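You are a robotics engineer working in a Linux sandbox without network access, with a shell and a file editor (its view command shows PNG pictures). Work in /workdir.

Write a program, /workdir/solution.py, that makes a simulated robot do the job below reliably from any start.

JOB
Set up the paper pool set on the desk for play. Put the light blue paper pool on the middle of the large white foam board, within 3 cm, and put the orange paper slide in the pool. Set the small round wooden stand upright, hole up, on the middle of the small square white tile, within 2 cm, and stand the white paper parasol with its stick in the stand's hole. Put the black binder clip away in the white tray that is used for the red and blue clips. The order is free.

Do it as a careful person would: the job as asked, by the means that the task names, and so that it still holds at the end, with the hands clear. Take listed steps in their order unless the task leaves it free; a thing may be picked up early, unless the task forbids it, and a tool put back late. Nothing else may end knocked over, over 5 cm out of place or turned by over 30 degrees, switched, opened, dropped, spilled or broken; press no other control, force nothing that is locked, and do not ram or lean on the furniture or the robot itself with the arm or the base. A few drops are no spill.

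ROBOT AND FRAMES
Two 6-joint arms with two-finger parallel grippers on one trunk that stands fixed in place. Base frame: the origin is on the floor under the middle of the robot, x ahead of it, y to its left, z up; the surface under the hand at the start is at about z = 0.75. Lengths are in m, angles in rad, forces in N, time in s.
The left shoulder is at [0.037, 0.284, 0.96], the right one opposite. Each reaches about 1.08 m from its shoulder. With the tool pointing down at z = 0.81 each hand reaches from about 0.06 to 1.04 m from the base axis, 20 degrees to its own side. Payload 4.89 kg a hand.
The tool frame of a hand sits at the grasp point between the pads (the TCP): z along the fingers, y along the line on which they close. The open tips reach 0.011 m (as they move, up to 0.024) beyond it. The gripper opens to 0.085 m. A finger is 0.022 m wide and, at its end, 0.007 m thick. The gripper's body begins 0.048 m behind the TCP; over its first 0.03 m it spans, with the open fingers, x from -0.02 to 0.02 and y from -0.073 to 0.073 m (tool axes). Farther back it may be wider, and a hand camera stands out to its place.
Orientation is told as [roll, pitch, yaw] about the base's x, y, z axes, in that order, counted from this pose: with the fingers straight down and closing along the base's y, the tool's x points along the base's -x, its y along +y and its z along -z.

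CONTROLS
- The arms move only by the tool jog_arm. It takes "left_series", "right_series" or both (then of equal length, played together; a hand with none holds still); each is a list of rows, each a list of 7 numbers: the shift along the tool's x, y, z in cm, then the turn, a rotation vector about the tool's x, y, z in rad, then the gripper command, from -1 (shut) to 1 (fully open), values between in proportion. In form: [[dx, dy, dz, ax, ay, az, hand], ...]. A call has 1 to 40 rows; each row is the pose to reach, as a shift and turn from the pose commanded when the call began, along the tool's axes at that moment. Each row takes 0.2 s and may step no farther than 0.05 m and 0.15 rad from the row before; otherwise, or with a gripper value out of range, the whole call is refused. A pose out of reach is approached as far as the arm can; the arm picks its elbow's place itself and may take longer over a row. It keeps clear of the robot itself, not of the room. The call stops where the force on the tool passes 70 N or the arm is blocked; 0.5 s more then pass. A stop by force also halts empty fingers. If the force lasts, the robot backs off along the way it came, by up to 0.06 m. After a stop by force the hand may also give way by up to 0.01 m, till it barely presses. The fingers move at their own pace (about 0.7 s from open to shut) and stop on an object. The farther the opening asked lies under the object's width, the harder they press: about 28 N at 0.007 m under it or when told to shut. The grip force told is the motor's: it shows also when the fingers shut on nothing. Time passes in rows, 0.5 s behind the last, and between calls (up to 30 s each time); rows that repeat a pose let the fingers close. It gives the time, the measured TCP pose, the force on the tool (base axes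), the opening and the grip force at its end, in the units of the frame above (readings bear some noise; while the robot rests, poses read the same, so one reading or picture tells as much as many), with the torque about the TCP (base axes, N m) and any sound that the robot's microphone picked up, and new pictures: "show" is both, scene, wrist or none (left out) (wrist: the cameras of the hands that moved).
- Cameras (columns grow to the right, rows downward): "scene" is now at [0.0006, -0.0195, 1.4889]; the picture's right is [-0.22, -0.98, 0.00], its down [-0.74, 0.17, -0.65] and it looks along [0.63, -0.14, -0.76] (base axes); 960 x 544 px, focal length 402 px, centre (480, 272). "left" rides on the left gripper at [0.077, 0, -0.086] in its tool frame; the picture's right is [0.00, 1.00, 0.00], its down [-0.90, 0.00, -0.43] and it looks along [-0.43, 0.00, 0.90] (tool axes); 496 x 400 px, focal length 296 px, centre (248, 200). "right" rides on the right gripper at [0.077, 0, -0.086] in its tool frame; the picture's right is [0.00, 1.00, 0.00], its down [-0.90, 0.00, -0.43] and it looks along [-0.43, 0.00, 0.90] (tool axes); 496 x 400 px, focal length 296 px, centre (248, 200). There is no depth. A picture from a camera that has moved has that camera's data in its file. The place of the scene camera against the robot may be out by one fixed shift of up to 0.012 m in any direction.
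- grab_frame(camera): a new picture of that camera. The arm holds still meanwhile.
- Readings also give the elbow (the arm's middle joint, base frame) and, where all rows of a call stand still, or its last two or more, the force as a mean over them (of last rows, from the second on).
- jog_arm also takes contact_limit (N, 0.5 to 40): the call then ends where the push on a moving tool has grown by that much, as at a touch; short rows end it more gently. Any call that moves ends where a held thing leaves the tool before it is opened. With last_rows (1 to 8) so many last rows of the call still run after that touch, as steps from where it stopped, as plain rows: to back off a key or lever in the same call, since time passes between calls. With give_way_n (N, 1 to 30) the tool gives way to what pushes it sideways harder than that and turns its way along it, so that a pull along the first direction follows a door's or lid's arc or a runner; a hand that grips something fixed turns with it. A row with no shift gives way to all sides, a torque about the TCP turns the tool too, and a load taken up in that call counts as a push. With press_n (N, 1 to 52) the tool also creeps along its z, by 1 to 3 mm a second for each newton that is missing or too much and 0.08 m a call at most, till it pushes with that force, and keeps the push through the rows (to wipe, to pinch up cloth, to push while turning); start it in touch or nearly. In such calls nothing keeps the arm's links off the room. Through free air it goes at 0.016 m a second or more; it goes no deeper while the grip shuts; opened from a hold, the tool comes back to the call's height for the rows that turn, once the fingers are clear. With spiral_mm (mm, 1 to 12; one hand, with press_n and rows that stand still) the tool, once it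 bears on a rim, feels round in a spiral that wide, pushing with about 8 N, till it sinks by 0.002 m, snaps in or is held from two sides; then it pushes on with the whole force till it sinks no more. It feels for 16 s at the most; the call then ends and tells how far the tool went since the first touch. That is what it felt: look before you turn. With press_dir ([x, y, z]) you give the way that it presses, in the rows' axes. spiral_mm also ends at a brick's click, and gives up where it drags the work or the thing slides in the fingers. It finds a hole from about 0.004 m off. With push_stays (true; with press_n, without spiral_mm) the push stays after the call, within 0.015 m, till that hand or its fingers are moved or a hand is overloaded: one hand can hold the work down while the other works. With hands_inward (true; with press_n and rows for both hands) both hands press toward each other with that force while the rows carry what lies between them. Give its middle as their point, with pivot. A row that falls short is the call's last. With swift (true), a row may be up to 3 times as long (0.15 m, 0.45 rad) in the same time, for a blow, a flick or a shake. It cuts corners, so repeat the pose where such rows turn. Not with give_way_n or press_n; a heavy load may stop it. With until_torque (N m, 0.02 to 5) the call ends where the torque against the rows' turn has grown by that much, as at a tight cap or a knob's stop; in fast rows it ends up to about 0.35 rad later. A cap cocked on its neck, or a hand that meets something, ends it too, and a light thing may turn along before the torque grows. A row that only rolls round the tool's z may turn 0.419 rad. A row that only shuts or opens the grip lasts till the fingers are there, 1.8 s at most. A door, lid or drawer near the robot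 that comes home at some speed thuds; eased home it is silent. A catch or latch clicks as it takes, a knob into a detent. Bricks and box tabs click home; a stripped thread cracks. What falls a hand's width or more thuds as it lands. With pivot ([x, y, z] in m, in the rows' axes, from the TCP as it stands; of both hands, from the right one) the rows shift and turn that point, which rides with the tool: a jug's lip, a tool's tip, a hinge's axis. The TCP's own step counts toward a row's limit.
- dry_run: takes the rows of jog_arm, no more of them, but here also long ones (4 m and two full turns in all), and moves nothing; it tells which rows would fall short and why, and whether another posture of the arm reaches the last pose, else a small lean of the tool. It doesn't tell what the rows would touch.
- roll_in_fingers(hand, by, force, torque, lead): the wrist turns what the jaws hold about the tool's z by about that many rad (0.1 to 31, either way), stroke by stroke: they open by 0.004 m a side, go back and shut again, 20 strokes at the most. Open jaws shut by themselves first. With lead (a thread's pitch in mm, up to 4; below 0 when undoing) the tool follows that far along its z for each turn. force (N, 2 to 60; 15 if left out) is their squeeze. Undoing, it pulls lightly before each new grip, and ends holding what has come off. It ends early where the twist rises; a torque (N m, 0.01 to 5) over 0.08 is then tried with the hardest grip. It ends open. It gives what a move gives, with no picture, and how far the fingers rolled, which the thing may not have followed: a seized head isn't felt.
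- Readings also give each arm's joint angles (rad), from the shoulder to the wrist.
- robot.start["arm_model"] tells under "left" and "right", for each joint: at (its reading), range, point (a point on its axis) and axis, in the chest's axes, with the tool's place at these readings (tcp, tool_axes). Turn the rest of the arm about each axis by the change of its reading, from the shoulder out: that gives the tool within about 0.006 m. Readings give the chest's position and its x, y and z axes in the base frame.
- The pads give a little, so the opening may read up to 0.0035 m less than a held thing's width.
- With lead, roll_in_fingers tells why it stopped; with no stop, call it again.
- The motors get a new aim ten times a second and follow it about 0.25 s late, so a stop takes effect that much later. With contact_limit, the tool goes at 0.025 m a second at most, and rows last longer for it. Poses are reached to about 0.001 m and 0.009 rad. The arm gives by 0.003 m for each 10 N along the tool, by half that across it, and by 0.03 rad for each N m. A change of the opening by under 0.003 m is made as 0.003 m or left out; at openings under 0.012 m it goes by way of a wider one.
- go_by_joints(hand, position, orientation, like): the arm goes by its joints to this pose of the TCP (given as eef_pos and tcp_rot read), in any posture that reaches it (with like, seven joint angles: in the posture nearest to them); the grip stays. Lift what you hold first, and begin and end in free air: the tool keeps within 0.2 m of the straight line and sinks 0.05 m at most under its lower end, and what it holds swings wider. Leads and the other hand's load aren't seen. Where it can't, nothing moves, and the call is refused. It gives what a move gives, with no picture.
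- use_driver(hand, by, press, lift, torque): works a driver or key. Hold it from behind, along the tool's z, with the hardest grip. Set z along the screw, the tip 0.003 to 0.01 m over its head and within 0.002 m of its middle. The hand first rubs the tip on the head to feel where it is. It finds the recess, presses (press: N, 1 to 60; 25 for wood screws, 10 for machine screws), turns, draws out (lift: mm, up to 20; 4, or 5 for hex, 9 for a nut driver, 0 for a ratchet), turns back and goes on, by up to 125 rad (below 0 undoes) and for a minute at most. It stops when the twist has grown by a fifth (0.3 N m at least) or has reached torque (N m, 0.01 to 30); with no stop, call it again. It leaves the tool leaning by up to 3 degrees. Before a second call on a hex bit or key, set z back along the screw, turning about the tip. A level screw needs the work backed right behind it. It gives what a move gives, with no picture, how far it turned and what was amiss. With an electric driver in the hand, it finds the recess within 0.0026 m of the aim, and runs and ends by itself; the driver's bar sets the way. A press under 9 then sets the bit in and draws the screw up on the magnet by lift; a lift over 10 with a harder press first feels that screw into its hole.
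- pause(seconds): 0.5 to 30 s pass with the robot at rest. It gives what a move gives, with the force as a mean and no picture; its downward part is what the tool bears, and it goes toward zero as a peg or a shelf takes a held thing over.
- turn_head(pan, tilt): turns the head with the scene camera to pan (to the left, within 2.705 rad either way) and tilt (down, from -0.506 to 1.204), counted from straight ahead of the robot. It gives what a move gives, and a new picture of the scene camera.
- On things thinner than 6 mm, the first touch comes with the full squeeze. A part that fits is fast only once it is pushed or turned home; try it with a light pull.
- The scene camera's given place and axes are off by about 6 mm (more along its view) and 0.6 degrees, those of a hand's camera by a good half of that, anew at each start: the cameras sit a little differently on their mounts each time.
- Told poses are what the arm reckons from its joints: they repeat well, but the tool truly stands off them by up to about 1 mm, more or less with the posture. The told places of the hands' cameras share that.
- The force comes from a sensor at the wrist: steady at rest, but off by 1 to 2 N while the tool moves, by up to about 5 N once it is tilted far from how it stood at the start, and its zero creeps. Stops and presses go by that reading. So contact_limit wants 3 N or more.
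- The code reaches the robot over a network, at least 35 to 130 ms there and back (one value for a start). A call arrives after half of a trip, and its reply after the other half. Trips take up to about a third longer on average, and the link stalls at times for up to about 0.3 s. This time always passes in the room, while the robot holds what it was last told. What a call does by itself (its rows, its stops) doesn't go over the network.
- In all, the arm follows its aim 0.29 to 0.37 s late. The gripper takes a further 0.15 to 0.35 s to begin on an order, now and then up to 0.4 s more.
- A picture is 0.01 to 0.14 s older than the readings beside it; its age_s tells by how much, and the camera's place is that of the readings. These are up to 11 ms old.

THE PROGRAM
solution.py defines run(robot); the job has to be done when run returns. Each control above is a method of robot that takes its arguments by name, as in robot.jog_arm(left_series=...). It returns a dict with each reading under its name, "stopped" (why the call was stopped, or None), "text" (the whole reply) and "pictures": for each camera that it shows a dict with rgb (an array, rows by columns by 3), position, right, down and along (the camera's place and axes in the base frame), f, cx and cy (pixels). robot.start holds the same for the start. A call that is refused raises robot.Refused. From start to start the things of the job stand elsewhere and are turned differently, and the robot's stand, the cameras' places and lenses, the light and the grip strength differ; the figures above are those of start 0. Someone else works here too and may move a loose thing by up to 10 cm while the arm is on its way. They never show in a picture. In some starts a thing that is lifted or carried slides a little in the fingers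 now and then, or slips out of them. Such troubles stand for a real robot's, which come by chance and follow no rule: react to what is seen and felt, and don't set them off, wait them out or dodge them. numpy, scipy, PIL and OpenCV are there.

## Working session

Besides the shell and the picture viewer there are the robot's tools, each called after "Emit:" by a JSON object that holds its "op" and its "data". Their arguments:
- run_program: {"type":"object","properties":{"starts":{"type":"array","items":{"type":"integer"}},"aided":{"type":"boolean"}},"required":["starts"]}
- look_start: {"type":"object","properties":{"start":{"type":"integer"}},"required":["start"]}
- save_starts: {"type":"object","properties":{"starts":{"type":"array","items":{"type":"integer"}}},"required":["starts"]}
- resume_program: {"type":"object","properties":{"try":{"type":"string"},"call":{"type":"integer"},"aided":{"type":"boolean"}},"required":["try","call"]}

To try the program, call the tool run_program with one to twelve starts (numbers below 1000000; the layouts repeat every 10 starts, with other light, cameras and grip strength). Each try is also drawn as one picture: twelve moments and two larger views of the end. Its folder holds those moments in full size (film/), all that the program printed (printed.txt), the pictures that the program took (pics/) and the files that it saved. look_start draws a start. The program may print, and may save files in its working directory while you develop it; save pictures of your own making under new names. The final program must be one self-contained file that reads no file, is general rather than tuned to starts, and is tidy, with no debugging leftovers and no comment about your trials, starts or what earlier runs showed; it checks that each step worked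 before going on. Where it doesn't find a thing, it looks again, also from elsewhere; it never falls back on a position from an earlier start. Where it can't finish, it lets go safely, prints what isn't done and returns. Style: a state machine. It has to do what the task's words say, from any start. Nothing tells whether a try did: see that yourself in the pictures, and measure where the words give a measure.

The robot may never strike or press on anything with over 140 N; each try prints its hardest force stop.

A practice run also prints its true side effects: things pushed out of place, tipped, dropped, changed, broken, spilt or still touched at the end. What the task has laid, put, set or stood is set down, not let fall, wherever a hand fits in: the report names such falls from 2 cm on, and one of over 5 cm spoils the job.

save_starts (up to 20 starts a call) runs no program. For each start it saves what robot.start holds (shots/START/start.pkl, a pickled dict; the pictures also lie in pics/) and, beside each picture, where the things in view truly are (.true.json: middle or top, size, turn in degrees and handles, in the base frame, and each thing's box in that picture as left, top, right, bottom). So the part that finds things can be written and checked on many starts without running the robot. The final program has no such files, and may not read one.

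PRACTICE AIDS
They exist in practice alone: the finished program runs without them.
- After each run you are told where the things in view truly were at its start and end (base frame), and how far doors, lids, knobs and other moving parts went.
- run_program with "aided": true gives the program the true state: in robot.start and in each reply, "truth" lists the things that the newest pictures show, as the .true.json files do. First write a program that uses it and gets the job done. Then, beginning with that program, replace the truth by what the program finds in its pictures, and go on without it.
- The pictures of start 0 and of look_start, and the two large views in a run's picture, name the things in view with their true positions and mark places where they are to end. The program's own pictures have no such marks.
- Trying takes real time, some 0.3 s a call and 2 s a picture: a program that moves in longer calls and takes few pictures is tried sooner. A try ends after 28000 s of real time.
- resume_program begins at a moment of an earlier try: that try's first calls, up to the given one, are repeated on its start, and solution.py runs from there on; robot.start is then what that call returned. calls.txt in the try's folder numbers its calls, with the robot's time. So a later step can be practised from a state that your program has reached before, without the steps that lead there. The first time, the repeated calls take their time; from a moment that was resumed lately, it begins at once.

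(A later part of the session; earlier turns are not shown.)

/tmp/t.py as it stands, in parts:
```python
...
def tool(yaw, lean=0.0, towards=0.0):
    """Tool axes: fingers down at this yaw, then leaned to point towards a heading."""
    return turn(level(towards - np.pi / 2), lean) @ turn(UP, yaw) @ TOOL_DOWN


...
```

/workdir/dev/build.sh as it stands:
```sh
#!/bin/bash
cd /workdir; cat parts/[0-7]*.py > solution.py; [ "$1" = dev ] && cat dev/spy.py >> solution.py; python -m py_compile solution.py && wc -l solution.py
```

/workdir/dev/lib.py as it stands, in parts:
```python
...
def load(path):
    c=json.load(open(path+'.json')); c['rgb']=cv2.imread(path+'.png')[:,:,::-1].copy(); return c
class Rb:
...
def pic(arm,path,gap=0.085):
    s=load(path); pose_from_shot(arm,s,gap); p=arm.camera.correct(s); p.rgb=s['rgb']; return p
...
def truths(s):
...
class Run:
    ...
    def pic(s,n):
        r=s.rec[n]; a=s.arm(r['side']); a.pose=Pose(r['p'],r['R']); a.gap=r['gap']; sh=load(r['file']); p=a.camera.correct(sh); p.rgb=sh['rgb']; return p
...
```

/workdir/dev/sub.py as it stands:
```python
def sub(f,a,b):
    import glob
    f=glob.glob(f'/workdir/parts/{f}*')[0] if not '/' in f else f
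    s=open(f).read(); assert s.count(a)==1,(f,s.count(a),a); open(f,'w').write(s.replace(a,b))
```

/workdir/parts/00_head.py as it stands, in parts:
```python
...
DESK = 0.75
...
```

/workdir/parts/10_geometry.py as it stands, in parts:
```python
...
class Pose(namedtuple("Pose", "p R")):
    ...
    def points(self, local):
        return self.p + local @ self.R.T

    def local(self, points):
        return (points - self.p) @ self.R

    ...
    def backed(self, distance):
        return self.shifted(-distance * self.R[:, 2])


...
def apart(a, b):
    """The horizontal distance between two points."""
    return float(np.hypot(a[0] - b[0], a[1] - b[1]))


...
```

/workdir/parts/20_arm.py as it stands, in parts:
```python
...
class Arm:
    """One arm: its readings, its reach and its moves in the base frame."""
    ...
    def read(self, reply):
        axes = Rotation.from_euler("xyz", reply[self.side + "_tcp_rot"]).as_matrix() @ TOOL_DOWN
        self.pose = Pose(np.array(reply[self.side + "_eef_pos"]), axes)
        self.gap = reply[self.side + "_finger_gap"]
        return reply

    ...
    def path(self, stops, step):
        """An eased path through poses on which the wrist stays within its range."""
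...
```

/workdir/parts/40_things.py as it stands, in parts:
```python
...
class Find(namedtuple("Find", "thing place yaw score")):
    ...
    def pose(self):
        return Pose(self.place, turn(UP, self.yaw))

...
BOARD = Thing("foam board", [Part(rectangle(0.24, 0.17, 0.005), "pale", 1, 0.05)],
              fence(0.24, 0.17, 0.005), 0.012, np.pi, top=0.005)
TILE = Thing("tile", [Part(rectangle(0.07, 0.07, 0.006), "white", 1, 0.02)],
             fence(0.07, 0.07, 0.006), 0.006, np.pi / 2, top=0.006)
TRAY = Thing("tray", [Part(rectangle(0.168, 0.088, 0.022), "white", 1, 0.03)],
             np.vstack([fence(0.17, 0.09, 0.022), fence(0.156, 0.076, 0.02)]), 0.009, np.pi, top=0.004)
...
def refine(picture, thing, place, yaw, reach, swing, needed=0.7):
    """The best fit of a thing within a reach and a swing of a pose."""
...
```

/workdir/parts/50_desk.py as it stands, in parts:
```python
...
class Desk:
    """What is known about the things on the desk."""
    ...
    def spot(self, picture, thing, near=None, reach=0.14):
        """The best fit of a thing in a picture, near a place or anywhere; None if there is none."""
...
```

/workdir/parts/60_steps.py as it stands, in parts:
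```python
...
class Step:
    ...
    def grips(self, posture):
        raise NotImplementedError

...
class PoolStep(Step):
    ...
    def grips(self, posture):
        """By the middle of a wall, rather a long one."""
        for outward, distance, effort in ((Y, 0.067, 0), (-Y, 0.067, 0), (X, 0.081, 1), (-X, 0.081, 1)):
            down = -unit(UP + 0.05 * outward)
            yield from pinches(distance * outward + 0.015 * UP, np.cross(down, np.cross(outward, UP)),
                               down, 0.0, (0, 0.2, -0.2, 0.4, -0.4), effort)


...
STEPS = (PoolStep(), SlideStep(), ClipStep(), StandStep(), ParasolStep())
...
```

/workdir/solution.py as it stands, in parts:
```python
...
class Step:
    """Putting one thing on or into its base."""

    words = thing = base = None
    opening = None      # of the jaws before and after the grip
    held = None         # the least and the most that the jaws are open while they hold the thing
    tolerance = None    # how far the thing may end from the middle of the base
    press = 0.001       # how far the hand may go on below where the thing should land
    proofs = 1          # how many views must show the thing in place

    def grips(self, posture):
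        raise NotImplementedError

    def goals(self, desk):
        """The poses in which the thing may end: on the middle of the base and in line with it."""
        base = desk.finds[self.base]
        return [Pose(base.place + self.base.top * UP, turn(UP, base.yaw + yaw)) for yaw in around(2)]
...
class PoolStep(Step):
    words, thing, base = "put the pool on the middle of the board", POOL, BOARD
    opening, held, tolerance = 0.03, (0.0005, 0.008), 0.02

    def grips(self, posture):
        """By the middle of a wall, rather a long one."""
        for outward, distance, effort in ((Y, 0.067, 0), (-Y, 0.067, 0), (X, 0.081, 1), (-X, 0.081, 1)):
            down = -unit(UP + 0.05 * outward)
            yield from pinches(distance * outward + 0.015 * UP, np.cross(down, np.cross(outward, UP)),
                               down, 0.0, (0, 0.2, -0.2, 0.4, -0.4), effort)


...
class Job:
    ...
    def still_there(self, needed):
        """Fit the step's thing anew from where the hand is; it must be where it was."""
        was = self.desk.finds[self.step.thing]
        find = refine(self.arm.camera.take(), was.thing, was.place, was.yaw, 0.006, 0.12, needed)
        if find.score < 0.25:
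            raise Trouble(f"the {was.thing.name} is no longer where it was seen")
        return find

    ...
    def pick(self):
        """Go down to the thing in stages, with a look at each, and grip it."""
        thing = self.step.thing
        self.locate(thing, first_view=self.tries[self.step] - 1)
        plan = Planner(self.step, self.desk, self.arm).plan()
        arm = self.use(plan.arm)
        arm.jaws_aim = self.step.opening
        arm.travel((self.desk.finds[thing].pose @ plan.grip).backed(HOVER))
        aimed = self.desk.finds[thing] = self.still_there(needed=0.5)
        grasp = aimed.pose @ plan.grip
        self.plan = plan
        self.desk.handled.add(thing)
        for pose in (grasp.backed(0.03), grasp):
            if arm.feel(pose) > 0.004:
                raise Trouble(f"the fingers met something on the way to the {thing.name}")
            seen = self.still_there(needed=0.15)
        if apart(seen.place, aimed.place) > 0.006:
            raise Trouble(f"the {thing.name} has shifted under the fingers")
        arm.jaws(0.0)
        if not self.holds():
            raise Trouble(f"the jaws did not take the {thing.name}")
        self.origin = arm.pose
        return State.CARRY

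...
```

View /workdir/view/a.png

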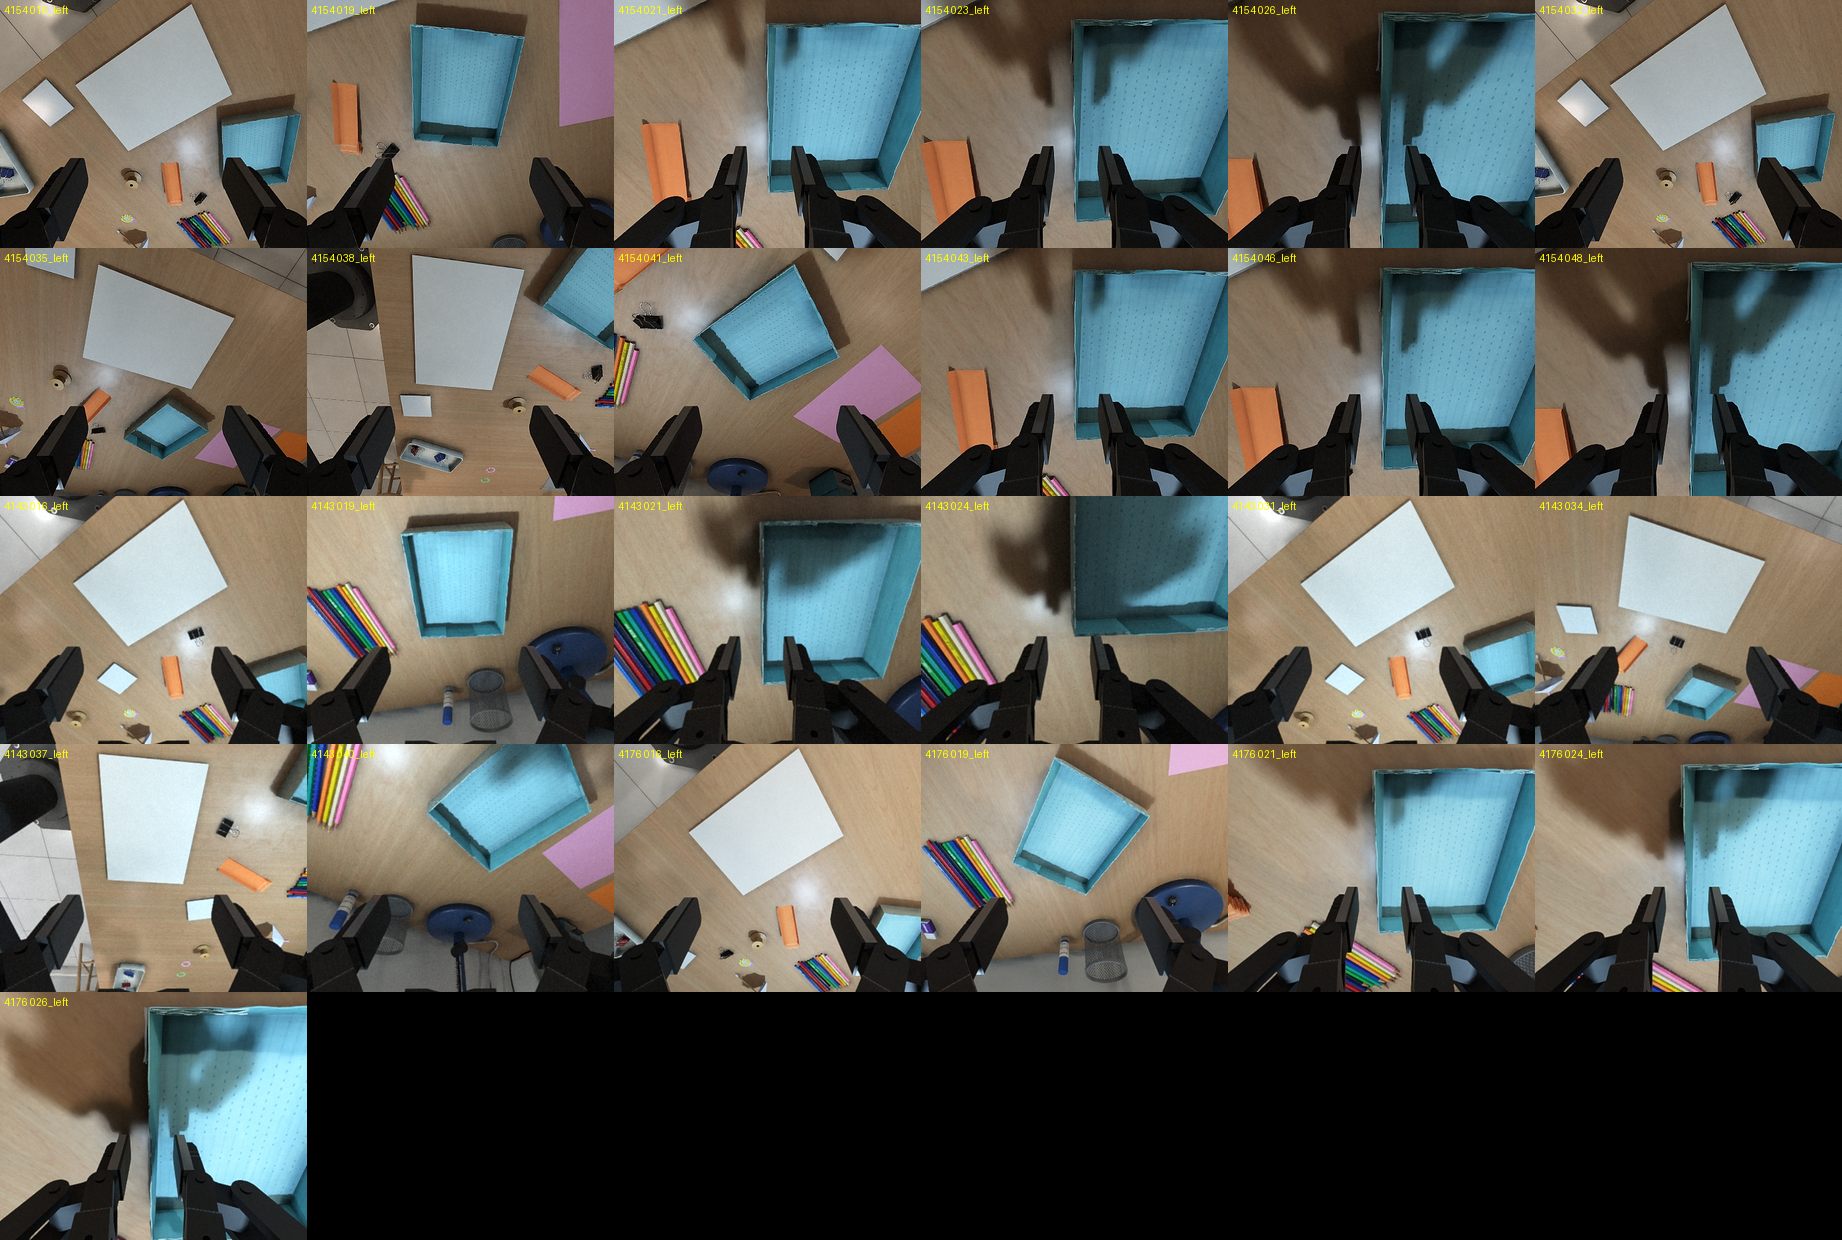

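```bash
cd /workdir && cat > dev/evshift.py <<'EOF'
import sys
exec(open('dev/lib.py').read())
from multiprocessing import Pool
def job(d0):
    s=int(d0.split('start')[1])
    rb=Rb(d0+'/start.pkl') if os.path.exists(d0+'/start.pkl') else Rb(s)
    arms={k:Arm(rb,k) for k in('left','right')}
    T=truths(s%10); out=[]
    fs=[f[:-4] for f in sorted(glob.glob(d0+'/pics/*.png')) if '/000_' not in f and 'scene' not in f]
    P=[np.array(json.load(open(f+'.json'))['position']) for f in fs]
    for i in range(1,len(fs)-2):
        a,b=np.linalg.norm(P[i+1]-P[i]),np.linalg.norm(P[i+2]-P[i+1])
        if not(0.028<a<0.042 and 0.024<b<0.034 and P[i+2][2]<P[i+1][2]<P[i][2]): continue
        arm=lambda k: arms[fs[k].split('_')[-1]]
        pic(arm(i+2),fs[i+2]); tool=arm(i+2).pose
        p0=pic(arm(i-1),fs[i-1]); d=Desk(); d.finds={k:T[k] for k in(BOARD,TILE,TRAY)}
        c=[]
        for st in STEPS:
            g=d.spot(p0,st.thing,np.r_[tool.p[:2],DESK],0.11)
            if g:
                e=min(np.linalg.norm((g.pose@gr.pose).p-tool.p) for gr in st.grips(g.thing))
                c.append((e,st,g))
        if not c: continue
        e,st,g=min(c,key=lambda x:x[0])
        if e>0.012: continue
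        aimed=refine(pic(arm(i),fs[i],st.opening),g.thing,g.place,g.yaw,0.006,0.12,0.5)
        seen=refine(pic(arm(i+2),fs[i+2],st.opening),g.thing,aimed.place,aimed.yaw,0.006,0.12,0.15)
        dg=seen.pose.points(aimed.pose.local(tool.p))-tool.p
        out.append((st.thing.name,fs[i+2],1000*apart(seen.place,aimed.place),1000*dg@tool.R[:,0],1000*dg@tool.R[:,1],np.degrees(seen.yaw-aimed.yaw),seen.score))
    return out
if __name__=='__main__':
    runs=[r for r in sorted(glob.glob('runs/0*')) if r[5:8]>=(sys.argv[1] if len(sys.argv)>1 else '007')]
    with Pool(2) as Pl: res=sum(Pl.map(job,runs,1),[])
    pickle.dump(res,open('view/evshift.pkl','wb'))
    for n in [s.thing.name for s in STEPS]:
        r=[x for x in res if x[0]==n]; a=np.abs(np.array([x[2:] for x in r]))
        print(n,len(r),'centre',np.round(np.percentile(a[:,0],[50,90,100]),1),'x',np.round(np.percentile(a[:,1],[50,90,100]),1),'y',np.round(np.percentile(a[:,2],[50,90,100]),1),'score min',round(a[:,4].min(),2))
        for x in sorted(r,key=lambda x:-x[2])[:7]: print('     ',x[1],np.round(x[2:],1))
EOF
export OMP_NUM_THREADS=1 OPENBLAS_NUM_THREADS=1; time python dev/evshift.py; grep -n "slide" runs/011_start200*/log.txt | grep -i "still" | awk '{print}' | cut -c1-150 | awk '$0 ~ /err -?[0-9][0-9]|err -?[5-9]| -?[5-9] yawerr| -?[0-9][0-9] yawerr/' | head -20
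```

```text
pool 54 centre [ 0.7  2.4 10. ] x [ 0.4  1.4 10.3] y [0.3 1.  2.1] score min 0.92
      runs/014_start4176/pics/026_left [10.  10.3 -0.9 -0.3  0.9]
      runs/014_start4154/pics/174_left [9.8 8.9 0.4 0.7 0.9]
      runs/014_start4154/pics/048_left [8.7 8.1 0.3 0.5 0.9]
      runs/014_start4154/pics/026_left [ 6.3  6.1 -0.3  0.2  0.9]
      runs/012_start3008/pics/026_left [ 3.   3.8  0.1 -0.7  0.9]
      runs/008_start1048/pics/042_left [ 2.5 -0.  -2.1 -1.1  0.9]
      runs/008_start1034/pics/042_left [2.2 1.3 0.2 0.7 0.9]
slide 55 centre [1.1 2.1 4.7] x [0.8 1.5 6.4] y [1.  1.8 2.8] score min 0.53
      runs/011_start2002/pics/083_left [ 4.7  6.4 -0.6 -4.4  0.9]
      runs/009_start2008/pics/075_left [3.2 1.1 2.8 1.6 0.9]
      runs/012_start3003/pics/052_left [2.4 1.5 2.1 2.2 0.9]
      runs/014_start4209/pics/053_left [2.4 1.5 2.  2.4 0.9]
      runs/007_start308/pics/075_left [ 2.4 -1.2  2.   1.4  0.5]
      runs/014_start4143/pics/076_left [2.1 0.9 1.9 2.4 0.9]
      runs/012_start3005/pics/063_left [2.  1.1 1.7 2.  1. ]
black clip 54 centre [1.  2.1 6.5] x [0.7 1.4 4. ] y [0.5 1.6 5.2] score min 0.52
      runs/009_start2004/pics/134_right [  6.5  -4.   -5.2 -14.6   0.6]
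      runs/012_start3002/pics/081_right [ 3.3 -0.1 -3.3 -5.2  0.5]
      runs/009_start2002/pics/103_right [ 3.   0.5 -2.9 -2.5  0.6]
      runs/008_start1021/pics/079_right [ 2.8 -2.5 -0.2 -0.4  0.7]
      runs/012_start3008/pics/080_right [ 2.4  1.7  1.6 -1.4  0.7]
      runs/009_start2001/pics/129_right [ 2.2  0.3  1.6 -3.3  0.5]
      runs/007_start204/pics/078_left [ 2.   0.6  1.9 -1.7  0.5]
stand 56 centre [0.5 1.  1.8] x [0.3 0.8 1.6] y [0.3 0.7 1. ] score min 0.5
      runs/009_start2000/pics/170_right [ 1.8 -1.6  0.7  0.   0.9]
      runs/009_start2001/pics/183_right [1.6 1.5 0.5 0.  0.7]
      runs/009_start2001/pics/153_right [1.3 1.3 0.5 0.  0.8]
      runs/011_start2007/pics/258_right [1.3 1.2 0.3 0.  0.8]
      runs/011_start2001/pics/170_right [1.3 0.7 1.  0.  0.8]
      runs/011_start2001/pics/196_right [ 1.  -0.5  0.9  0.   0.7]
      runs/009_start2007/pics/203_right [ 1.   1.  -0.   0.   0.9]
parasol 56 centre [0.8 1.9 2.5] x [0.5 1.8 2.2] y [0.4 1.3 4.3] score min 0.57
      runs/007_start101/pics/138_right [ 2.5  2.1 -3.9 -2.9  0.6]
      runs/014_start4209/pics/130_right [ 2.2 -2.2  0.1 -0.1  0.8]
      runs/011_start2004/pics/246_right [ 2.1 -2.1  0.3  0.7  0.8]
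      runs/012_start3002/pics/134_right [ 2.1 -2.   0.6 -0.1  0.8]
      runs/009_start2000/pics/194_right [ 1.9 -0.5  1.7 -0.2  0.7]
      runs/009_start2004/pics/246_right [ 1.9 -1.8  0.2 -0.1  0.8]
      runs/011_start2004/pics/217_right [ 1.9 -1.8  0.2 -0.2  0.8]
runs/011_start2002/log.txt:109: 118.0      still slide 0.97 (0.600 0.123 0.756)  310 err 17 2
runs/011_start2002/log.txt:113: 120.7      still slide 0.83 (0.601 0.124 0.756)  311 err 18 3
runs/011_start2002/log.txt:117: 123.0      still slide 0.87 (0.596 0.125 0.756)  306 err 6 0
runs/011_start2007/log.txt:303: 354.4      still slide 0.55 (0.679 -0.010 0.750)  307 err -9 -9
runs/011_start2007/log.txt:311: 362.8      still slide 0.44 (0.689 -0.004 0.750)  295 err 12 3
real	2m50.822s
user	5m31.793s
sys	0m3.874s
```

```bash
cd /workdir && python - <<'EOF'
s=open('dev/evshift.py').read()
s=s.replace("for i in range(1,len(fs)-2):","for i in range(1,min(len(fs)-2,16)):")
s=s.replace("if not(0.028<a<0.042 and 0.024<b<0.034 and P[i+2][2]<P[i+1][2]<P[i][2]): continue","if not(0.028<a<0.042 and P[i+1][2]<P[i][2]): continue")
s=s.replace("pic(arm(i+2),fs[i+2]); tool=arm(i+2).pose","pic(arm(i+1),fs[i+1]); tool=arm(i+1).pose.backed(-0.03)")
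s=s.replace("for st in STEPS:","for st in STEPS[:1]:")
s=s.replace("seen=refine(pic(arm(i+2),fs[i+2],st.opening)","seen=refine(pic(arm(i+1),fs[i+1],st.opening)")
s=s.replace("fs[i+2],1000*apart","fs[i+1],1000*apart").replace("seen.score))","seen.score,aimed.score))")
s=s.replace("for s in STEPS]","for s in STEPS[:1]]").replace("key=lambda x:-x[2])[:7]","key=lambda x:x[6])[:9]").replace("np.round(x[2:],1)","np.round(x[2:],2)").replace("view/evshift","view/evshift2")
open('dev/evshift2.py','w').write(s)
EOF
export OMP_NUM_THREADS=1 OPENBLAS_NUM_THREADS=1; time python dev/evshift2.py
```

```text
pool 57 centre [ 0.5  7.2 13.2] x [ 0.3  2.4 16.1] y [0.2 1.  7.7] score min 0.0
      runs/014_start4110/pics/024_left [ 8.49  6.28 -7.73 -6.88  0.    0.87]
      runs/008_start1034/pics/023_left [7.57 0.08 6.68 3.07 0.   0.89]
      runs/014_start4121/pics/024_left [1.5  4.3  1.39 3.5  0.03 0.92]
      runs/012_start3000/pics/024_left [ 8.51  0.37 -0.77  6.78  0.04  0.92]
      runs/008_start1048/pics/024_left [  9.55 -16.11   0.83   5.46   0.25   0.92]
      runs/014_start4143/pics/024_left [13.2  10.71  5.65  1.01  0.54  0.91]
      runs/012_start3000/pics/044_left [ 0.71 -0.45  0.16 -0.21  0.85  0.88]
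      runs/011_start2003/pics/024_left [ 1.12  0.51 -0.85 -1.    0.85  0.92]
      runs/012_start3005/pics/035_left [ 0.5   0.07  0.08 -0.47  0.87  0.92]
real	0m16.100s
user	0m28.798s
sys	0m2.423s
```

```bash
cd /workdir && python - <<'EOF'
exec(open('dev/sub.py').read())
sub('60','''    tolerance = None    # how far the thing may end from the middle of the base
''','''    tolerance = None    # how far the thing may end from the middle of the base
    likeness = 0.25     # how well the thing must match while the hand goes down to it
''')
sub('60','''    opening, held, tolerance = 0.03, (0.0005, 0.008), 0.02
''','''    opening, held, tolerance, likeness = 0.03, (0.0005, 0.008), 0.02, 0.6
''')
sub('70','        if find.score < 0.25:','        if find.score < self.step.likeness:')
sub('70','if apart(seen.place, aimed.place) > 0.006:','if apart(seen.place, aimed.place) > max(0.006, 0.15 * thing.radius):')
EOF
dev/build.sh && export OMP_NUM_THREADS=1 && python dev/mock.py 6 0.05 2 2>&1 | tail -4; awk 'length>110' solution.py
python - <<'EOF'
import pickle,numpy as np
r=pickle.load(open('/workdir/view/evshift2.pkl','rb')); print('hover score min',min(x[7] for x in r))
EOF
```

```text
1369 solution.py
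1 SET_DOWN: the slide met something above its place
4 all done
2 not all
0 still holding
hover score min 0.8473222758769988
```

Emit:
{"op": "run_program", "data": {"starts": [5230,5341,5452,5563,5674,5785,5896,5907,6018,6129], "aided": false}}

```text
start 5230: the program ran to its end; ended at 287 s after 144 calls; force stops 0; side effects: none; picture: runs/016_start5230/film.png
truly, at the start (base frame, m): binder clip middle [0.661, 0.042, 0.758], turned 125.0 degrees; clip tray middle [0.477, -0.334, 0.761], turned -154.0 degrees; paper pool middle [0.817, 0.244, 0.767], turned 122.0 degrees; foam base board top [0.53, 0.15, 0.755], turned -90.0 degrees; paper slide middle [0.756, 0.063, 0.761], its own corners [[0.7, 0.108, 0.758], [0.685, 0.073, 0.758], [0.794, 0.032, 0.75], [0.805, 0.057, 0.75]], 75% lying open; wooden parasol stand middle [0.711, -0.094, 0.763], turned 110.0 degrees; drip tile middle [0.759, -0.267, 0.753], turned -70.0 degrees; paper parasol middle [0.862, -0.126, 0.774], turned -75.0 degrees; parasol stand hole top [0.711, -0.094, 0.754], turned 110.0 degrees; foam base board middle [0.53, 0.15, 0.752], turned -90.0 degrees; craft paper sheet middle [0.762, 0.485, 0.75], its own corners [[0.661, 0.564, 0.75], [0.653, 0.416, 0.75], [0.863, 0.405, 0.75], [0.871, 0.553, 0.75]], 100% lying open; black binder clip upper wire middle [0.657, 0.047, 0.766], turned to -0.0 degrees (shut 0.0, open 160.0); red binder clip upper wire middle [0.521, -0.314, 0.77], turned to -0.0 degrees (shut 0.0, open 160.0); red binder clip jaw middle [0.528, -0.308, 0.762], turned to -0.0 degrees (shut 0.0, open 38.0); black binder clip lower wire middle [0.654, 0.052, 0.751], turned to -0.0 degrees (shut 0.0, open 160.0); black binder clip jaw middle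 [0.662, 0.04, 0.758], turned to -0.0 degrees (shut 0.0, open 38.0)
truly, at the end (base frame, m): binder clip middle [0.492, -0.327, 0.762], turned -155.0 degrees; clip tray middle [0.477, -0.334, 0.761], turned -154.0 degrees; paper pool middle [0.535, 0.152, 0.772], turned 90.0 degrees; foam base board top [0.53, 0.15, 0.755], turned -90.0 degrees; paper slide middle [0.55, 0.145, 0.767], its own corners [[0.57, 0.214, 0.764], [0.531, 0.215, 0.764], [0.535, 0.099, 0.756], [0.563, 0.098, 0.756]], 70% lying open; wooden parasol stand middle [0.758, -0.267, 0.769], turned 110.0 degrees; drip tile middle [0.759, -0.267, 0.753], turned -70.0 degrees; paper parasol middle [0.755, -0.26, 0.816], turned -37.0 degrees; parasol stand hole top [0.758, -0.267, 0.76], turned 110.0 degrees; blue binder clip jaw middle [0.457, -0.346, 0.762], turned to -0.0 degrees (shut 0.0, open 38.0); binder clip middle [0.455, -0.346, 0.762], turned -175.0 degrees; black binder clip jaw middle [0.494, -0.326, 0.762], turned to -0.0 degrees (shut 0.0, open 38.0); craft paper sheet middle [0.765, 0.655, 0.75], its own corners [[0.658, 0.725, 0.751], [0.663, 0.577, 0.75], [0.873, 0.585, 0.75], [0.867, 0.732, 0.75]], 100% lying open; binder clip middle [0.526, -0.309, 0.762], turned -140.0 degrees; red binder clip jaw middle [0.528, -0.308, 0.762], turned to -0.0 degrees (shut 0.0, open 38.0); paper swim ring middle [0.68, -0.385, 0.75], its own corners [[0.669, -0.374, 0.75], [0.669, -0.396, 0.75], [0.691, -0.396, 0.75], [0.691, -0.375, 0.75]], 100% lying open
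truly, parts that move: black binder clip upper wire turns from 0 (shut) to 160 (open) degrees: -0 at the start, -0 to -0 on the way, -0 at the end; red binder clip upper wire turns from 0 (shut) to 160 (open) degrees: -0 at the start, -0 to -0 on the way, -0 at the end; red binder clip jaw turns from 0 (shut) to 38 (open) degrees: -0 at the start, -0 to -0 on the way, -0 at the end; black binder clip lower wire turns from 0 (shut) to 160 (open) degrees: -0 at the start, -0 to 0.1 on the way, -0 at the end; black binder clip jaw turns from 0 (shut) to 38 (open) degrees: -0 at the start, -0 to -0 on the way, -0 at the end; red binder clip lower wire turns from 0 (shut) to 160 (open) degrees: -0 at the start, -0 to -0 on the way, -0 at the end; blue binder clip upper wire turns from 0 (shut) to 160 (open) degrees: -0 at the start, -0 to -0 on the way, -0 at the end; blue binder clip jaw turns from 0 (shut) to 38 (open) degrees: -0 at the start, -0 to -0 on the way, -0 at the end
done: put the pool on the middle of the board
done: put the slide in the pool
done: put the black clip in the tray
done: set the stand upright on the middle of the tile
done: stand the parasol in the stand's hole

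start 5341: the program ran to its end; ended at 313 s after 147 calls; force stops 0; side effects: none; picture: runs/016_start5341/film.png
truly, at the start (base frame, m): binder clip middle [0.751, 0.109, 0.758], turned -130.0 degrees; clip tray middle [0.417, -0.365, 0.761], turned 91.0 degrees; paper pool middle [0.911, 0.143, 0.767], turned -6.0 degrees; foam base board top [0.53, 0.05, 0.755], turned -90.0 degrees; paper slide middle [0.756, -0.037, 0.761], its own corners [[0.7, 0.008, 0.758], [0.685, -0.027, 0.758], [0.794, -0.068, 0.75], [0.805, -0.043, 0.75]], 75% lying open; wooden parasol stand middle [0.73, -0.306, 0.763], turned -106.0 degrees; drip tile middle [0.666, -0.174, 0.753], turned 39.0 degrees; paper parasol middle [0.862, -0.226, 0.774], turned -75.0 degrees; parasol stand hole top [0.73, -0.306, 0.754], turned -106.0 degrees; foam base board middle [0.53, 0.05, 0.752], turned -90.0 degrees; paper swim ring middle [0.685, -0.415, 0.75], its own corners [[0.674, -0.404, 0.75], [0.674, -0.426, 0.75], [0.696, -0.426, 0.75], [0.696, -0.404, 0.75]], 100% lying open; blue binder clip jaw middle [0.414, -0.342, 0.762], turned to -0.0 degrees (shut 0.0, open 38.0); black binder clip upper wire middle [0.747, 0.104, 0.766], turned to -0.0 degrees (shut 0.0, open 160.0); binder clip middle [0.415, -0.34, 0.762], turned 70.0 degrees; paper swim ring middle [0.68, -0.485, 0.75], its own corners [[0.669, -0.474, 0.75], [0.669, -0.496, 0.75], [0.691, -0.496, 0.75], [0.691, -0.475, 0.75]], 100% lying open; black binder clip jaw middle [0.752, 0.11, 0.758], turned to -0.0 degrees (shut 0.0, open 38.0)
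truly, at the end (base frame, m): binder clip middle [0.419, -0.383, 0.762], turned 91.0 degrees; clip tray middle [0.417, -0.365, 0.761], turned 91.0 degrees; paper pool middle [0.527, 0.048, 0.772], turned -90.0 degrees; foam base board top [0.53, 0.05, 0.755], turned -90.0 degrees; paper slide middle [0.509, 0.045, 0.767], its own corners [[0.526, 0.114, 0.764], [0.488, 0.113, 0.764], [0.497, -0.003, 0.756], [0.525, -0.002, 0.756]], 70% lying open; wooden parasol stand middle [0.661, -0.177, 0.769], turned -107.0 degrees; drip tile middle [0.666, -0.174, 0.753], turned 39.0 degrees; paper parasol middle [0.661, -0.183, 0.817], turned -36.0 degrees; parasol stand hole top [0.661, -0.177, 0.76], turned -107.0 degrees; red binder clip jaw middle [0.42, -0.422, 0.762], turned to -0.0 degrees (shut 0.0, open 38.0); red binder clip upper wire middle [0.417, -0.414, 0.77], turned to -0.0 degrees (shut 0.0, open 160.0); binder clip middle [0.419, -0.42, 0.762], turned 105.0 degrees; red binder clip lower wire middle [0.416, -0.408, 0.755], turned to -0.0 degrees (shut 0.0, open 160.0); black binder clip jaw middle [0.419, -0.385, 0.762], turned to -0.0 degrees (shut 0.0, open 38.0); black binder clip upper wire middle [0.419, -0.376, 0.77], turned to -0.0 degrees (shut 0.0, open 160.0); paper swim ring middle [0.68, -0.485, 0.75], its own corners [[0.669, -0.474, 0.75], [0.669, -0.496, 0.75], [0.691, -0.496, 0.75], [0.691, -0.475, 0.75]], 100% lying open
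truly, parts that move: blue binder clip jaw turns from 0 (shut) to 38 (open) degrees: -0 at the start, -0 to -0 on the way, -0 at the end; black binder clip upper wire turns from 0 (shut) to 160 (open) degrees: -0 at the start, -0 to -0 on the way, -0 at the end; black binder clip jaw turns from 0 (shut) to 38 (open) degrees: -0 at the start, -0 to -0 on the way, -0 at the end; red binder clip jaw turns from 0 (shut) to 38 (open) degrees: -0 at the start, -0 to -0 on the way, -0 at the end; blue binder clip upper wire turns from 0 (shut) to 160 (open) degrees: -0 at the start, -0 to -0 on the way, -0 at the end; blue binder clip lower wire turns from 0 (shut) to 160 (open) degrees: -0 at the start, -0 to -0 on the way, -0 at the end; black binder clip lower wire turns from 0 (shut) to 160 (open) degrees: -0 at the start, -0 to 0.1 on the way, -0 at the end; desk lamp switch turns from -12 (shut) to 12 (open) degrees: 12 at the start, 12 to 12 on the way, 12 at the end
done: put the pool on the middle of the board
done: put the slide in the pool
done: put the black clip in the tray
done: set the stand upright on the middle of the tile
done: stand the parasol in the stand's hole

start 5452: the program ran to its end; ended at 350 s after 152 calls; force stops 0; side effects: none; picture: runs/016_start5452/film.png
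truly, at the start (base frame, m): binder clip middle [0.681, 0.189, 0.758], turned -104.0 degrees; clip tray middle [0.539, -0.328, 0.761], turned -3.0 degrees; paper pool middle [0.91, 0.256, 0.767], turned 33.0 degrees; foam base board top [0.53, 0.15, 0.755], turned -90.0 degrees; paper slide middle [0.756, 0.063, 0.761], its own corners [[0.7, 0.108, 0.758], [0.685, 0.073, 0.758], [0.794, 0.032, 0.75], [0.805, 0.057, 0.75]], 75% lying open; wooden parasol stand middle [0.733, -0.017, 0.763], turned -70.0 degrees; drip tile middle [0.438, -0.103, 0.753], turned -35.0 degrees; paper parasol middle [0.862, -0.126, 0.774], turned -75.0 degrees; parasol stand hole top [0.733, -0.017, 0.754], turned -70.0 degrees; blue binder clip upper wire middle [0.57, -0.331, 0.77], turned to -0.0 degrees (shut 0.0, open 160.0); black binder clip upper wire middle [0.679, 0.183, 0.766], turned to -0.0 degrees (shut 0.0, open 160.0); blue binder clip jaw middle [0.562, -0.327, 0.762], turned to -0.0 degrees (shut 0.0, open 38.0); black binder clip jaw middle [0.682, 0.191, 0.758], turned to -0.0 degrees (shut 0.0, open 38.0); binder clip middle [0.564, -0.328, 0.762], turned -24.0 degrees; red binder clip upper wire middle [0.49, -0.325, 0.77], turned to -0.0 degrees (shut 0.0, open 160.0); blue binder clip lower wire middle [0.575, -0.333, 0.755], turned to -0.0 degrees (shut 0.0, open 160.0)
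truly, at the end (base frame, m): binder clip middle [0.517, -0.326, 0.762], turned 13.0 degrees; clip tray middle [0.539, -0.328, 0.761], turned -3.0 degrees; paper pool middle [0.533, 0.152, 0.772], turned 91.0 degrees; foam base board top [0.53, 0.149, 0.755], turned -90.0 degrees; paper slide middle [0.514, 0.145, 0.767], its own corners [[0.531, 0.215, 0.764], [0.493, 0.213, 0.764], [0.502, 0.098, 0.756], [0.53, 0.098, 0.756]], 70% lying open; wooden parasol stand middle [0.436, -0.101, 0.769], turned -70.0 degrees; drip tile middle [0.438, -0.103, 0.753], turned -35.0 degrees; paper parasol middle [0.438, -0.107, 0.817], turned -15.0 degrees; parasol stand hole top [0.436, -0.101, 0.76], turned -70.0 degrees; red binder clip upper wire middle [0.49, -0.324, 0.77], turned to -0.0 degrees (shut 0.0, open 160.0); red binder clip jaw middle [0.481, -0.326, 0.762], turned to -0.0 degrees (shut 0.0, open 38.0); black binder clip upper wire middle [0.523, -0.325, 0.771], turned to -0.0 degrees (shut 0.0, open 160.0); black binder clip jaw middle [0.515, -0.326, 0.763], turned to -0.0 degrees (shut 0.0, open 38.0); binder clip middle [0.483, -0.326, 0.762], turned 11.0 degrees; craft paper sheet middle [0.765, 0.655, 0.75], its own corners [[0.658, 0.725, 0.751], [0.663, 0.577, 0.75], [0.873, 0.585, 0.75], [0.867, 0.732, 0.75]], 100% lying open; blue binder clip upper wire middle [0.57, -0.331, 0.77], turned to -0.0 degrees (shut 0.0, open 160.0)
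truly, parts that move: blue binder clip upper wire turns from 0 (shut) to 160 (open) degrees: -0 at the start, -0 to -0 on the way, -0 at the end; black binder clip upper wire turns from 0 (shut) to 160 (open) degrees: -0 at the start, -0 to -0 on the way, -0 at the end; blue binder clip jaw turns from 0 (shut) to 38 (open) degrees: -0 at the start, -0 to -0 on the way, -0 at the end; black binder clip jaw turns from 0 (shut) to 38 (open) degrees: -0 at the start, -0 to -0 on the way, -0 at the end; red binder clip upper wire turns from 0 (shut) to 160 (open) degrees: -0 at the start, -0 to -0 on the way, -0 at the end; blue binder clip lower wire turns from 0 (shut) to 160 (open) degrees: -0 at the start, -0 to -0 on the way, -0 at the end; red binder clip jaw turns from 0 (shut) to 38 (open) degrees: -0 at the start, -0 to -0 on the way, -0 at the end; red binder clip lower wire turns from 0 (shut) to 160 (open) degrees: -0 at the start, -0 to -0 on the way, -0 at the end
done: put the pool on the middle of the board
done: put the slide in the pool
done: put the black clip in the tray
done: set the stand upright on the middle of the tile
done: stand the parasol in the stand's hole

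start 5563: the program ran to its end; ended at 300 s after 144 calls; force stops 0; side effects: none; picture: runs/016_start5563/film.png
truly, at the start (base frame, m): clip tray middle [0.492, -0.45, 0.761], turned 82.0 degrees; paper pool middle [0.92, 0.213, 0.767], turned 168.0 degrees; foam base board top [0.53, 0.1, 0.755], turned -90.0 degrees; paper slide middle [0.756, 0.013, 0.761], its own corners [[0.7, 0.058, 0.758], [0.685, 0.023, 0.758], [0.794, -0.018, 0.75], [0.805, 0.007, 0.75]], 75% lying open; wooden parasol stand middle [0.722, -0.273, 0.763], turned 113.0 degrees; drip tile middle [0.676, -0.1, 0.753], turned 104.0 degrees; paper parasol middle [0.862, -0.176, 0.774], turned -75.0 degrees; parasol stand hole top [0.722, -0.273, 0.754], turned 113.0 degrees; black binder clip upper wire middle [0.678, 0.118, 0.766], turned to -0.0 degrees (shut 0.0, open 160.0); black binder clip jaw middle [0.67, 0.12, 0.758], turned to -0.0 degrees (shut 0.0, open 38.0); foam base board middle [0.53, 0.1, 0.752], turned -90.0 degrees; paper swim ring middle [0.685, -0.365, 0.75], its own corners [[0.674, -0.354, 0.75], [0.674, -0.376, 0.75], [0.696, -0.376, 0.75], [0.696, -0.354, 0.75]], 100% lying open; paper swim ring middle [0.68, -0.435, 0.75], its own corners [[0.669, -0.424, 0.75], [0.669, -0.446, 0.75], [0.691, -0.446, 0.75], [0.691, -0.425, 0.75]], 100% lying open; paper swim ring middle [0.793, -0.152, 0.75], its own corners [[0.782, -0.141, 0.75], [0.782, -0.163, 0.75], [0.804, -0.163, 0.75], [0.804, -0.141, 0.75]], 100% lying open; blue binder clip jaw middle [0.493, -0.427, 0.762], turned to -0.0 degrees (shut 0.0, open 38.0); binder clip middle [0.494, -0.425, 0.762], turned 61.0 degrees
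truly, at the end (base frame, m): binder clip middle [0.492, -0.462, 0.762], turned 96.0 degrees; clip tray middle [0.492, -0.45, 0.761], turned 82.0 degrees; paper pool middle [0.534, 0.102, 0.772], turned 90.0 degrees; foam base board top [0.53, 0.1, 0.755], turned -90.0 degrees; paper slide middle [0.515, 0.096, 0.767], its own corners [[0.532, 0.165, 0.764], [0.494, 0.164, 0.764], [0.502, 0.048, 0.756], [0.53, 0.049, 0.756]], 70% lying open; wooden parasol stand middle [0.676, -0.101, 0.769], turned 110.0 degrees; drip tile middle [0.676, -0.1, 0.753], turned 104.0 degrees; paper parasol middle [0.674, -0.101, 0.817], turned -26.0 degrees; parasol stand hole top [0.676, -0.101, 0.76], turned 110.0 degrees; red binder clip upper wire middle [0.484, -0.498, 0.77], turned to -0.0 degrees (shut 0.0, open 160.0); red binder clip jaw middle [0.485, -0.507, 0.762], turned to -0.0 degrees (shut 0.0, open 38.0); binder clip middle [0.485, -0.505, 0.762], turned 96.0 degrees; red binder clip lower wire middle [0.484, -0.493, 0.755], turned to -0.0 degrees (shut 0.0, open 160.0); black binder clip upper wire middle [0.491, -0.456, 0.77], turned to -0.0 degrees (shut 0.0, open 160.0); black binder clip jaw middle [0.492, -0.464, 0.762], turned to -0.0 degrees (shut 0.0, open 38.0); black binder clip lower wire middle [0.49, -0.451, 0.755], turned to -0.0 degrees (shut 0.0, open 160.0)
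truly, parts that move: black binder clip upper wire turns from 0 (shut) to 160 (open) degrees: -0 at the start, -0 to -0 on the way, -0 at the end; black binder clip jaw turns from 0 (shut) to 38 (open) degrees: -0 at the start, -0 to -0 on the way, -0 at the end; blue binder clip jaw turns from 0 (shut) to 38 (open) degrees: -0 at the start, -0 to -0 on the way, -0 at the end; hot glue rod slides from 0 (shut) to 45 (open) mm: 0 at the start, 0 to 0 on the way, 0 at the end; blue binder clip upper wire turns from 0 (shut) to 160 (open) degrees: -0 at the start, -0 to -0 on the way, -0 at the end; blue binder clip lower wire turns from 0 (shut) to 160 (open) degrees: -0 at the start, -0 to -0 on the way, -0 at the end; red binder clip upper wire turns from 0 (shut) to 160 (open) degrees: -0 at the start, -0 to -0 on the way, -0 at the end; red binder clip lower wire turns from 0 (shut) to 160 (open) degrees: -0 at the start, -0 to -0 on the way, -0 at the end
done: put the pool on the middle of the board
done: put the slide in the pool
done: put the black clip in the tray
done: set the stand upright on the middle of the tile
done: stand the parasol in the stand's hole

start 5674: the program ran to its end; ended at 353 s after 162 calls; force stops 0; side effects: none; picture: runs/016_start5674/film.png
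truly, at the start (base frame, m): binder clip middle [0.879, 0.051, 0.758], turned -147.0 degrees; clip tray middle [0.538, -0.283, 0.761], turned -22.0 degrees; paper pool middle [0.802, 0.209, 0.767], turned -23.0 degrees; foam base board top [0.58, 0.1, 0.755], turned -90.0 degrees; paper slide middle [0.806, 0.013, 0.761], its own corners [[0.75, 0.058, 0.758], [0.735, 0.023, 0.758], [0.844, -0.018, 0.75], [0.855, 0.007, 0.75]], 75% lying open; wooden parasol stand middle [0.734, -0.057, 0.763], turned 96.0 degrees; drip tile middle [0.495, -0.089, 0.753], turned -86.0 degrees; paper parasol middle [0.912, -0.176, 0.774], turned -75.0 degrees; parasol stand hole top [0.734, -0.057, 0.754], turned 96.0 degrees; blue binder clip upper wire middle [0.567, -0.295, 0.77], turned to -0.0 degrees (shut 0.0, open 160.0); blue binder clip jaw middle [0.56, -0.29, 0.762], turned to -0.0 degrees (shut 0.0, open 38.0); binder clip middle [0.562, -0.291, 0.762], turned -43.0 degrees; blue binder clip lower wire middle [0.571, -0.299, 0.755], turned to -0.0 degrees (shut 0.0, open 160.0); red binder clip upper wire middle [0.493, -0.265, 0.77], turned to -0.0 degrees (shut 0.0, open 160.0); red binder clip jaw middle [0.484, -0.263, 0.762], turned to -0.0 degrees (shut 0.0, open 38.0); red binder clip lower wire middle [0.498, -0.265, 0.755], turned to -0.0 degrees (shut 0.0, open 160.0)
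truly, at the end (base frame, m): binder clip middle [0.521, -0.276, 0.762], turned -7.0 degrees; clip tray middle [0.538, -0.283, 0.761], turned -22.0 degrees; paper pool middle [0.578, 0.099, 0.772], turned -92.0 degrees; foam base board top [0.581, 0.1, 0.755], turned -90.0 degrees; paper slide middle [0.595, 0.095, 0.767], its own corners [[0.616, 0.163, 0.764], [0.578, 0.164, 0.764], [0.579, 0.048, 0.756], [0.607, 0.047, 0.756]], 72% lying open; wooden parasol stand middle [0.494, -0.087, 0.769], turned 95.0 degrees; drip tile middle [0.495, -0.089, 0.753], turned -86.0 degrees; paper parasol middle [0.495, -0.094, 0.817], turned -25.0 degrees; parasol stand hole top [0.494, -0.087, 0.76], turned 95.0 degrees; paper swim ring middle [0.73, -0.435, 0.75], its own corners [[0.719, -0.424, 0.75], [0.719, -0.446, 0.75], [0.741, -0.446, 0.75], [0.741, -0.425, 0.75]], 100% lying open; blue binder clip upper wire middle [0.567, -0.295, 0.77], turned to -0.0 degrees (shut 0.0, open 160.0); black binder clip upper wire middle [0.527, -0.278, 0.771], turned to -0.0 degrees (shut 0.0, open 160.0); blue binder clip jaw middle [0.56, -0.29, 0.762], turned to -0.0 degrees (shut 0.0, open 38.0); binder clip middle [0.562, -0.291, 0.762], turned -43.0 degrees; black binder clip jaw middle [0.519, -0.276, 0.763], turned to -0.0 degrees (shut 0.0, open 38.0); red binder clip upper wire middle [0.493, -0.265, 0.77], turned to -0.0 degrees (shut 0.0, open 160.0)
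truly, parts that move: blue binder clip upper wire turns from 0 (shut) to 160 (open) degrees: -0 at the start, -0 to -0 on the way, -0 at the end; blue binder clip jaw turns from 0 (shut) to 38 (open) degrees: -0 at the start, -0 to -0 on the way, -0 at the end; blue binder clip lower wire turns from 0 (shut) to 160 (open) degrees: -0 at the start, -0 to -0 on the way, -0 at the end; red binder clip upper wire turns from 0 (shut) to 160 (open) degrees: -0 at the start, -0 to -0 on the way, -0 at the end; red binder clip jaw turns from 0 (shut) to 38 (open) degrees: -0 at the start, -0 to -0 on the way, -0 at the end; red binder clip lower wire turns from 0 (shut) to 160 (open) degrees: -0 at the start, -0 to -0 on the way, -0 at the end; black binder clip upper wire turns from 0 (shut) to 160 (open) degrees: -0 at the start, -0 to -0 on the way, -0 at the end; black binder clip lower wire turns from 0 (shut) to 160 (open) degrees: -0 at the start, -0 to 0.1 on the way, -0 at the end
PICK: the pool is no longer where it was seen
done: put the pool on the middle of the board
done: put the slide in the pool
done: put the black clip in the tray
done: set the stand upright on the middle of the tile
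done: stand the parasol in the stand's hole

start 5785: the program ran to its end; ended at 314 s after 159 calls; force stops 0; side effects: none; picture: runs/016_start5785/film.png
truly, at the start (base frame, m): binder clip middle [0.739, -0.117, 0.758], turned 40.0 degrees; clip tray middle [0.563, -0.227, 0.761], turned 88.0 degrees; paper pool middle [0.896, 0.136, 0.767], turned 82.0 degrees; foam base board top [0.58, 0.05, 0.755], turned -90.0 degrees; paper slide middle [0.806, -0.037, 0.761], its own corners [[0.75, 0.008, 0.758], [0.735, -0.027, 0.758], [0.844, -0.068, 0.75], [0.855, -0.043, 0.75]], 75% lying open; wooden parasol stand middle [0.79, -0.343, 0.763], turned -127.0 degrees; drip tile middle [0.773, -0.195, 0.753], turned 99.0 degrees; paper parasol middle [0.912, -0.226, 0.774], turned -75.0 degrees; parasol stand hole top [0.79, -0.343, 0.754], turned -127.0 degrees; foam base board middle [0.58, 0.05, 0.752], turned -90.0 degrees; paper swim ring middle [0.735, -0.415, 0.75], its own corners [[0.724, -0.404, 0.75], [0.724, -0.426, 0.75], [0.746, -0.426, 0.75], [0.746, -0.404, 0.75]], 100% lying open; red binder clip upper wire middle [0.56, -0.276, 0.77], turned to -0.0 degrees (shut 0.0, open 160.0); red binder clip jaw middle [0.562, -0.284, 0.762], turned to -0.0 degrees (shut 0.0, open 38.0); binder clip middle [0.562, -0.282, 0.762], turned 102.0 degrees; paper swim ring middle [0.73, -0.485, 0.75], its own corners [[0.719, -0.474, 0.75], [0.719, -0.496, 0.75], [0.741, -0.496, 0.75], [0.741, -0.475, 0.75]], 100% lying open; red binder clip lower wire middle [0.559, -0.27, 0.755], turned to -0.0 degrees (shut 0.0, open 160.0)
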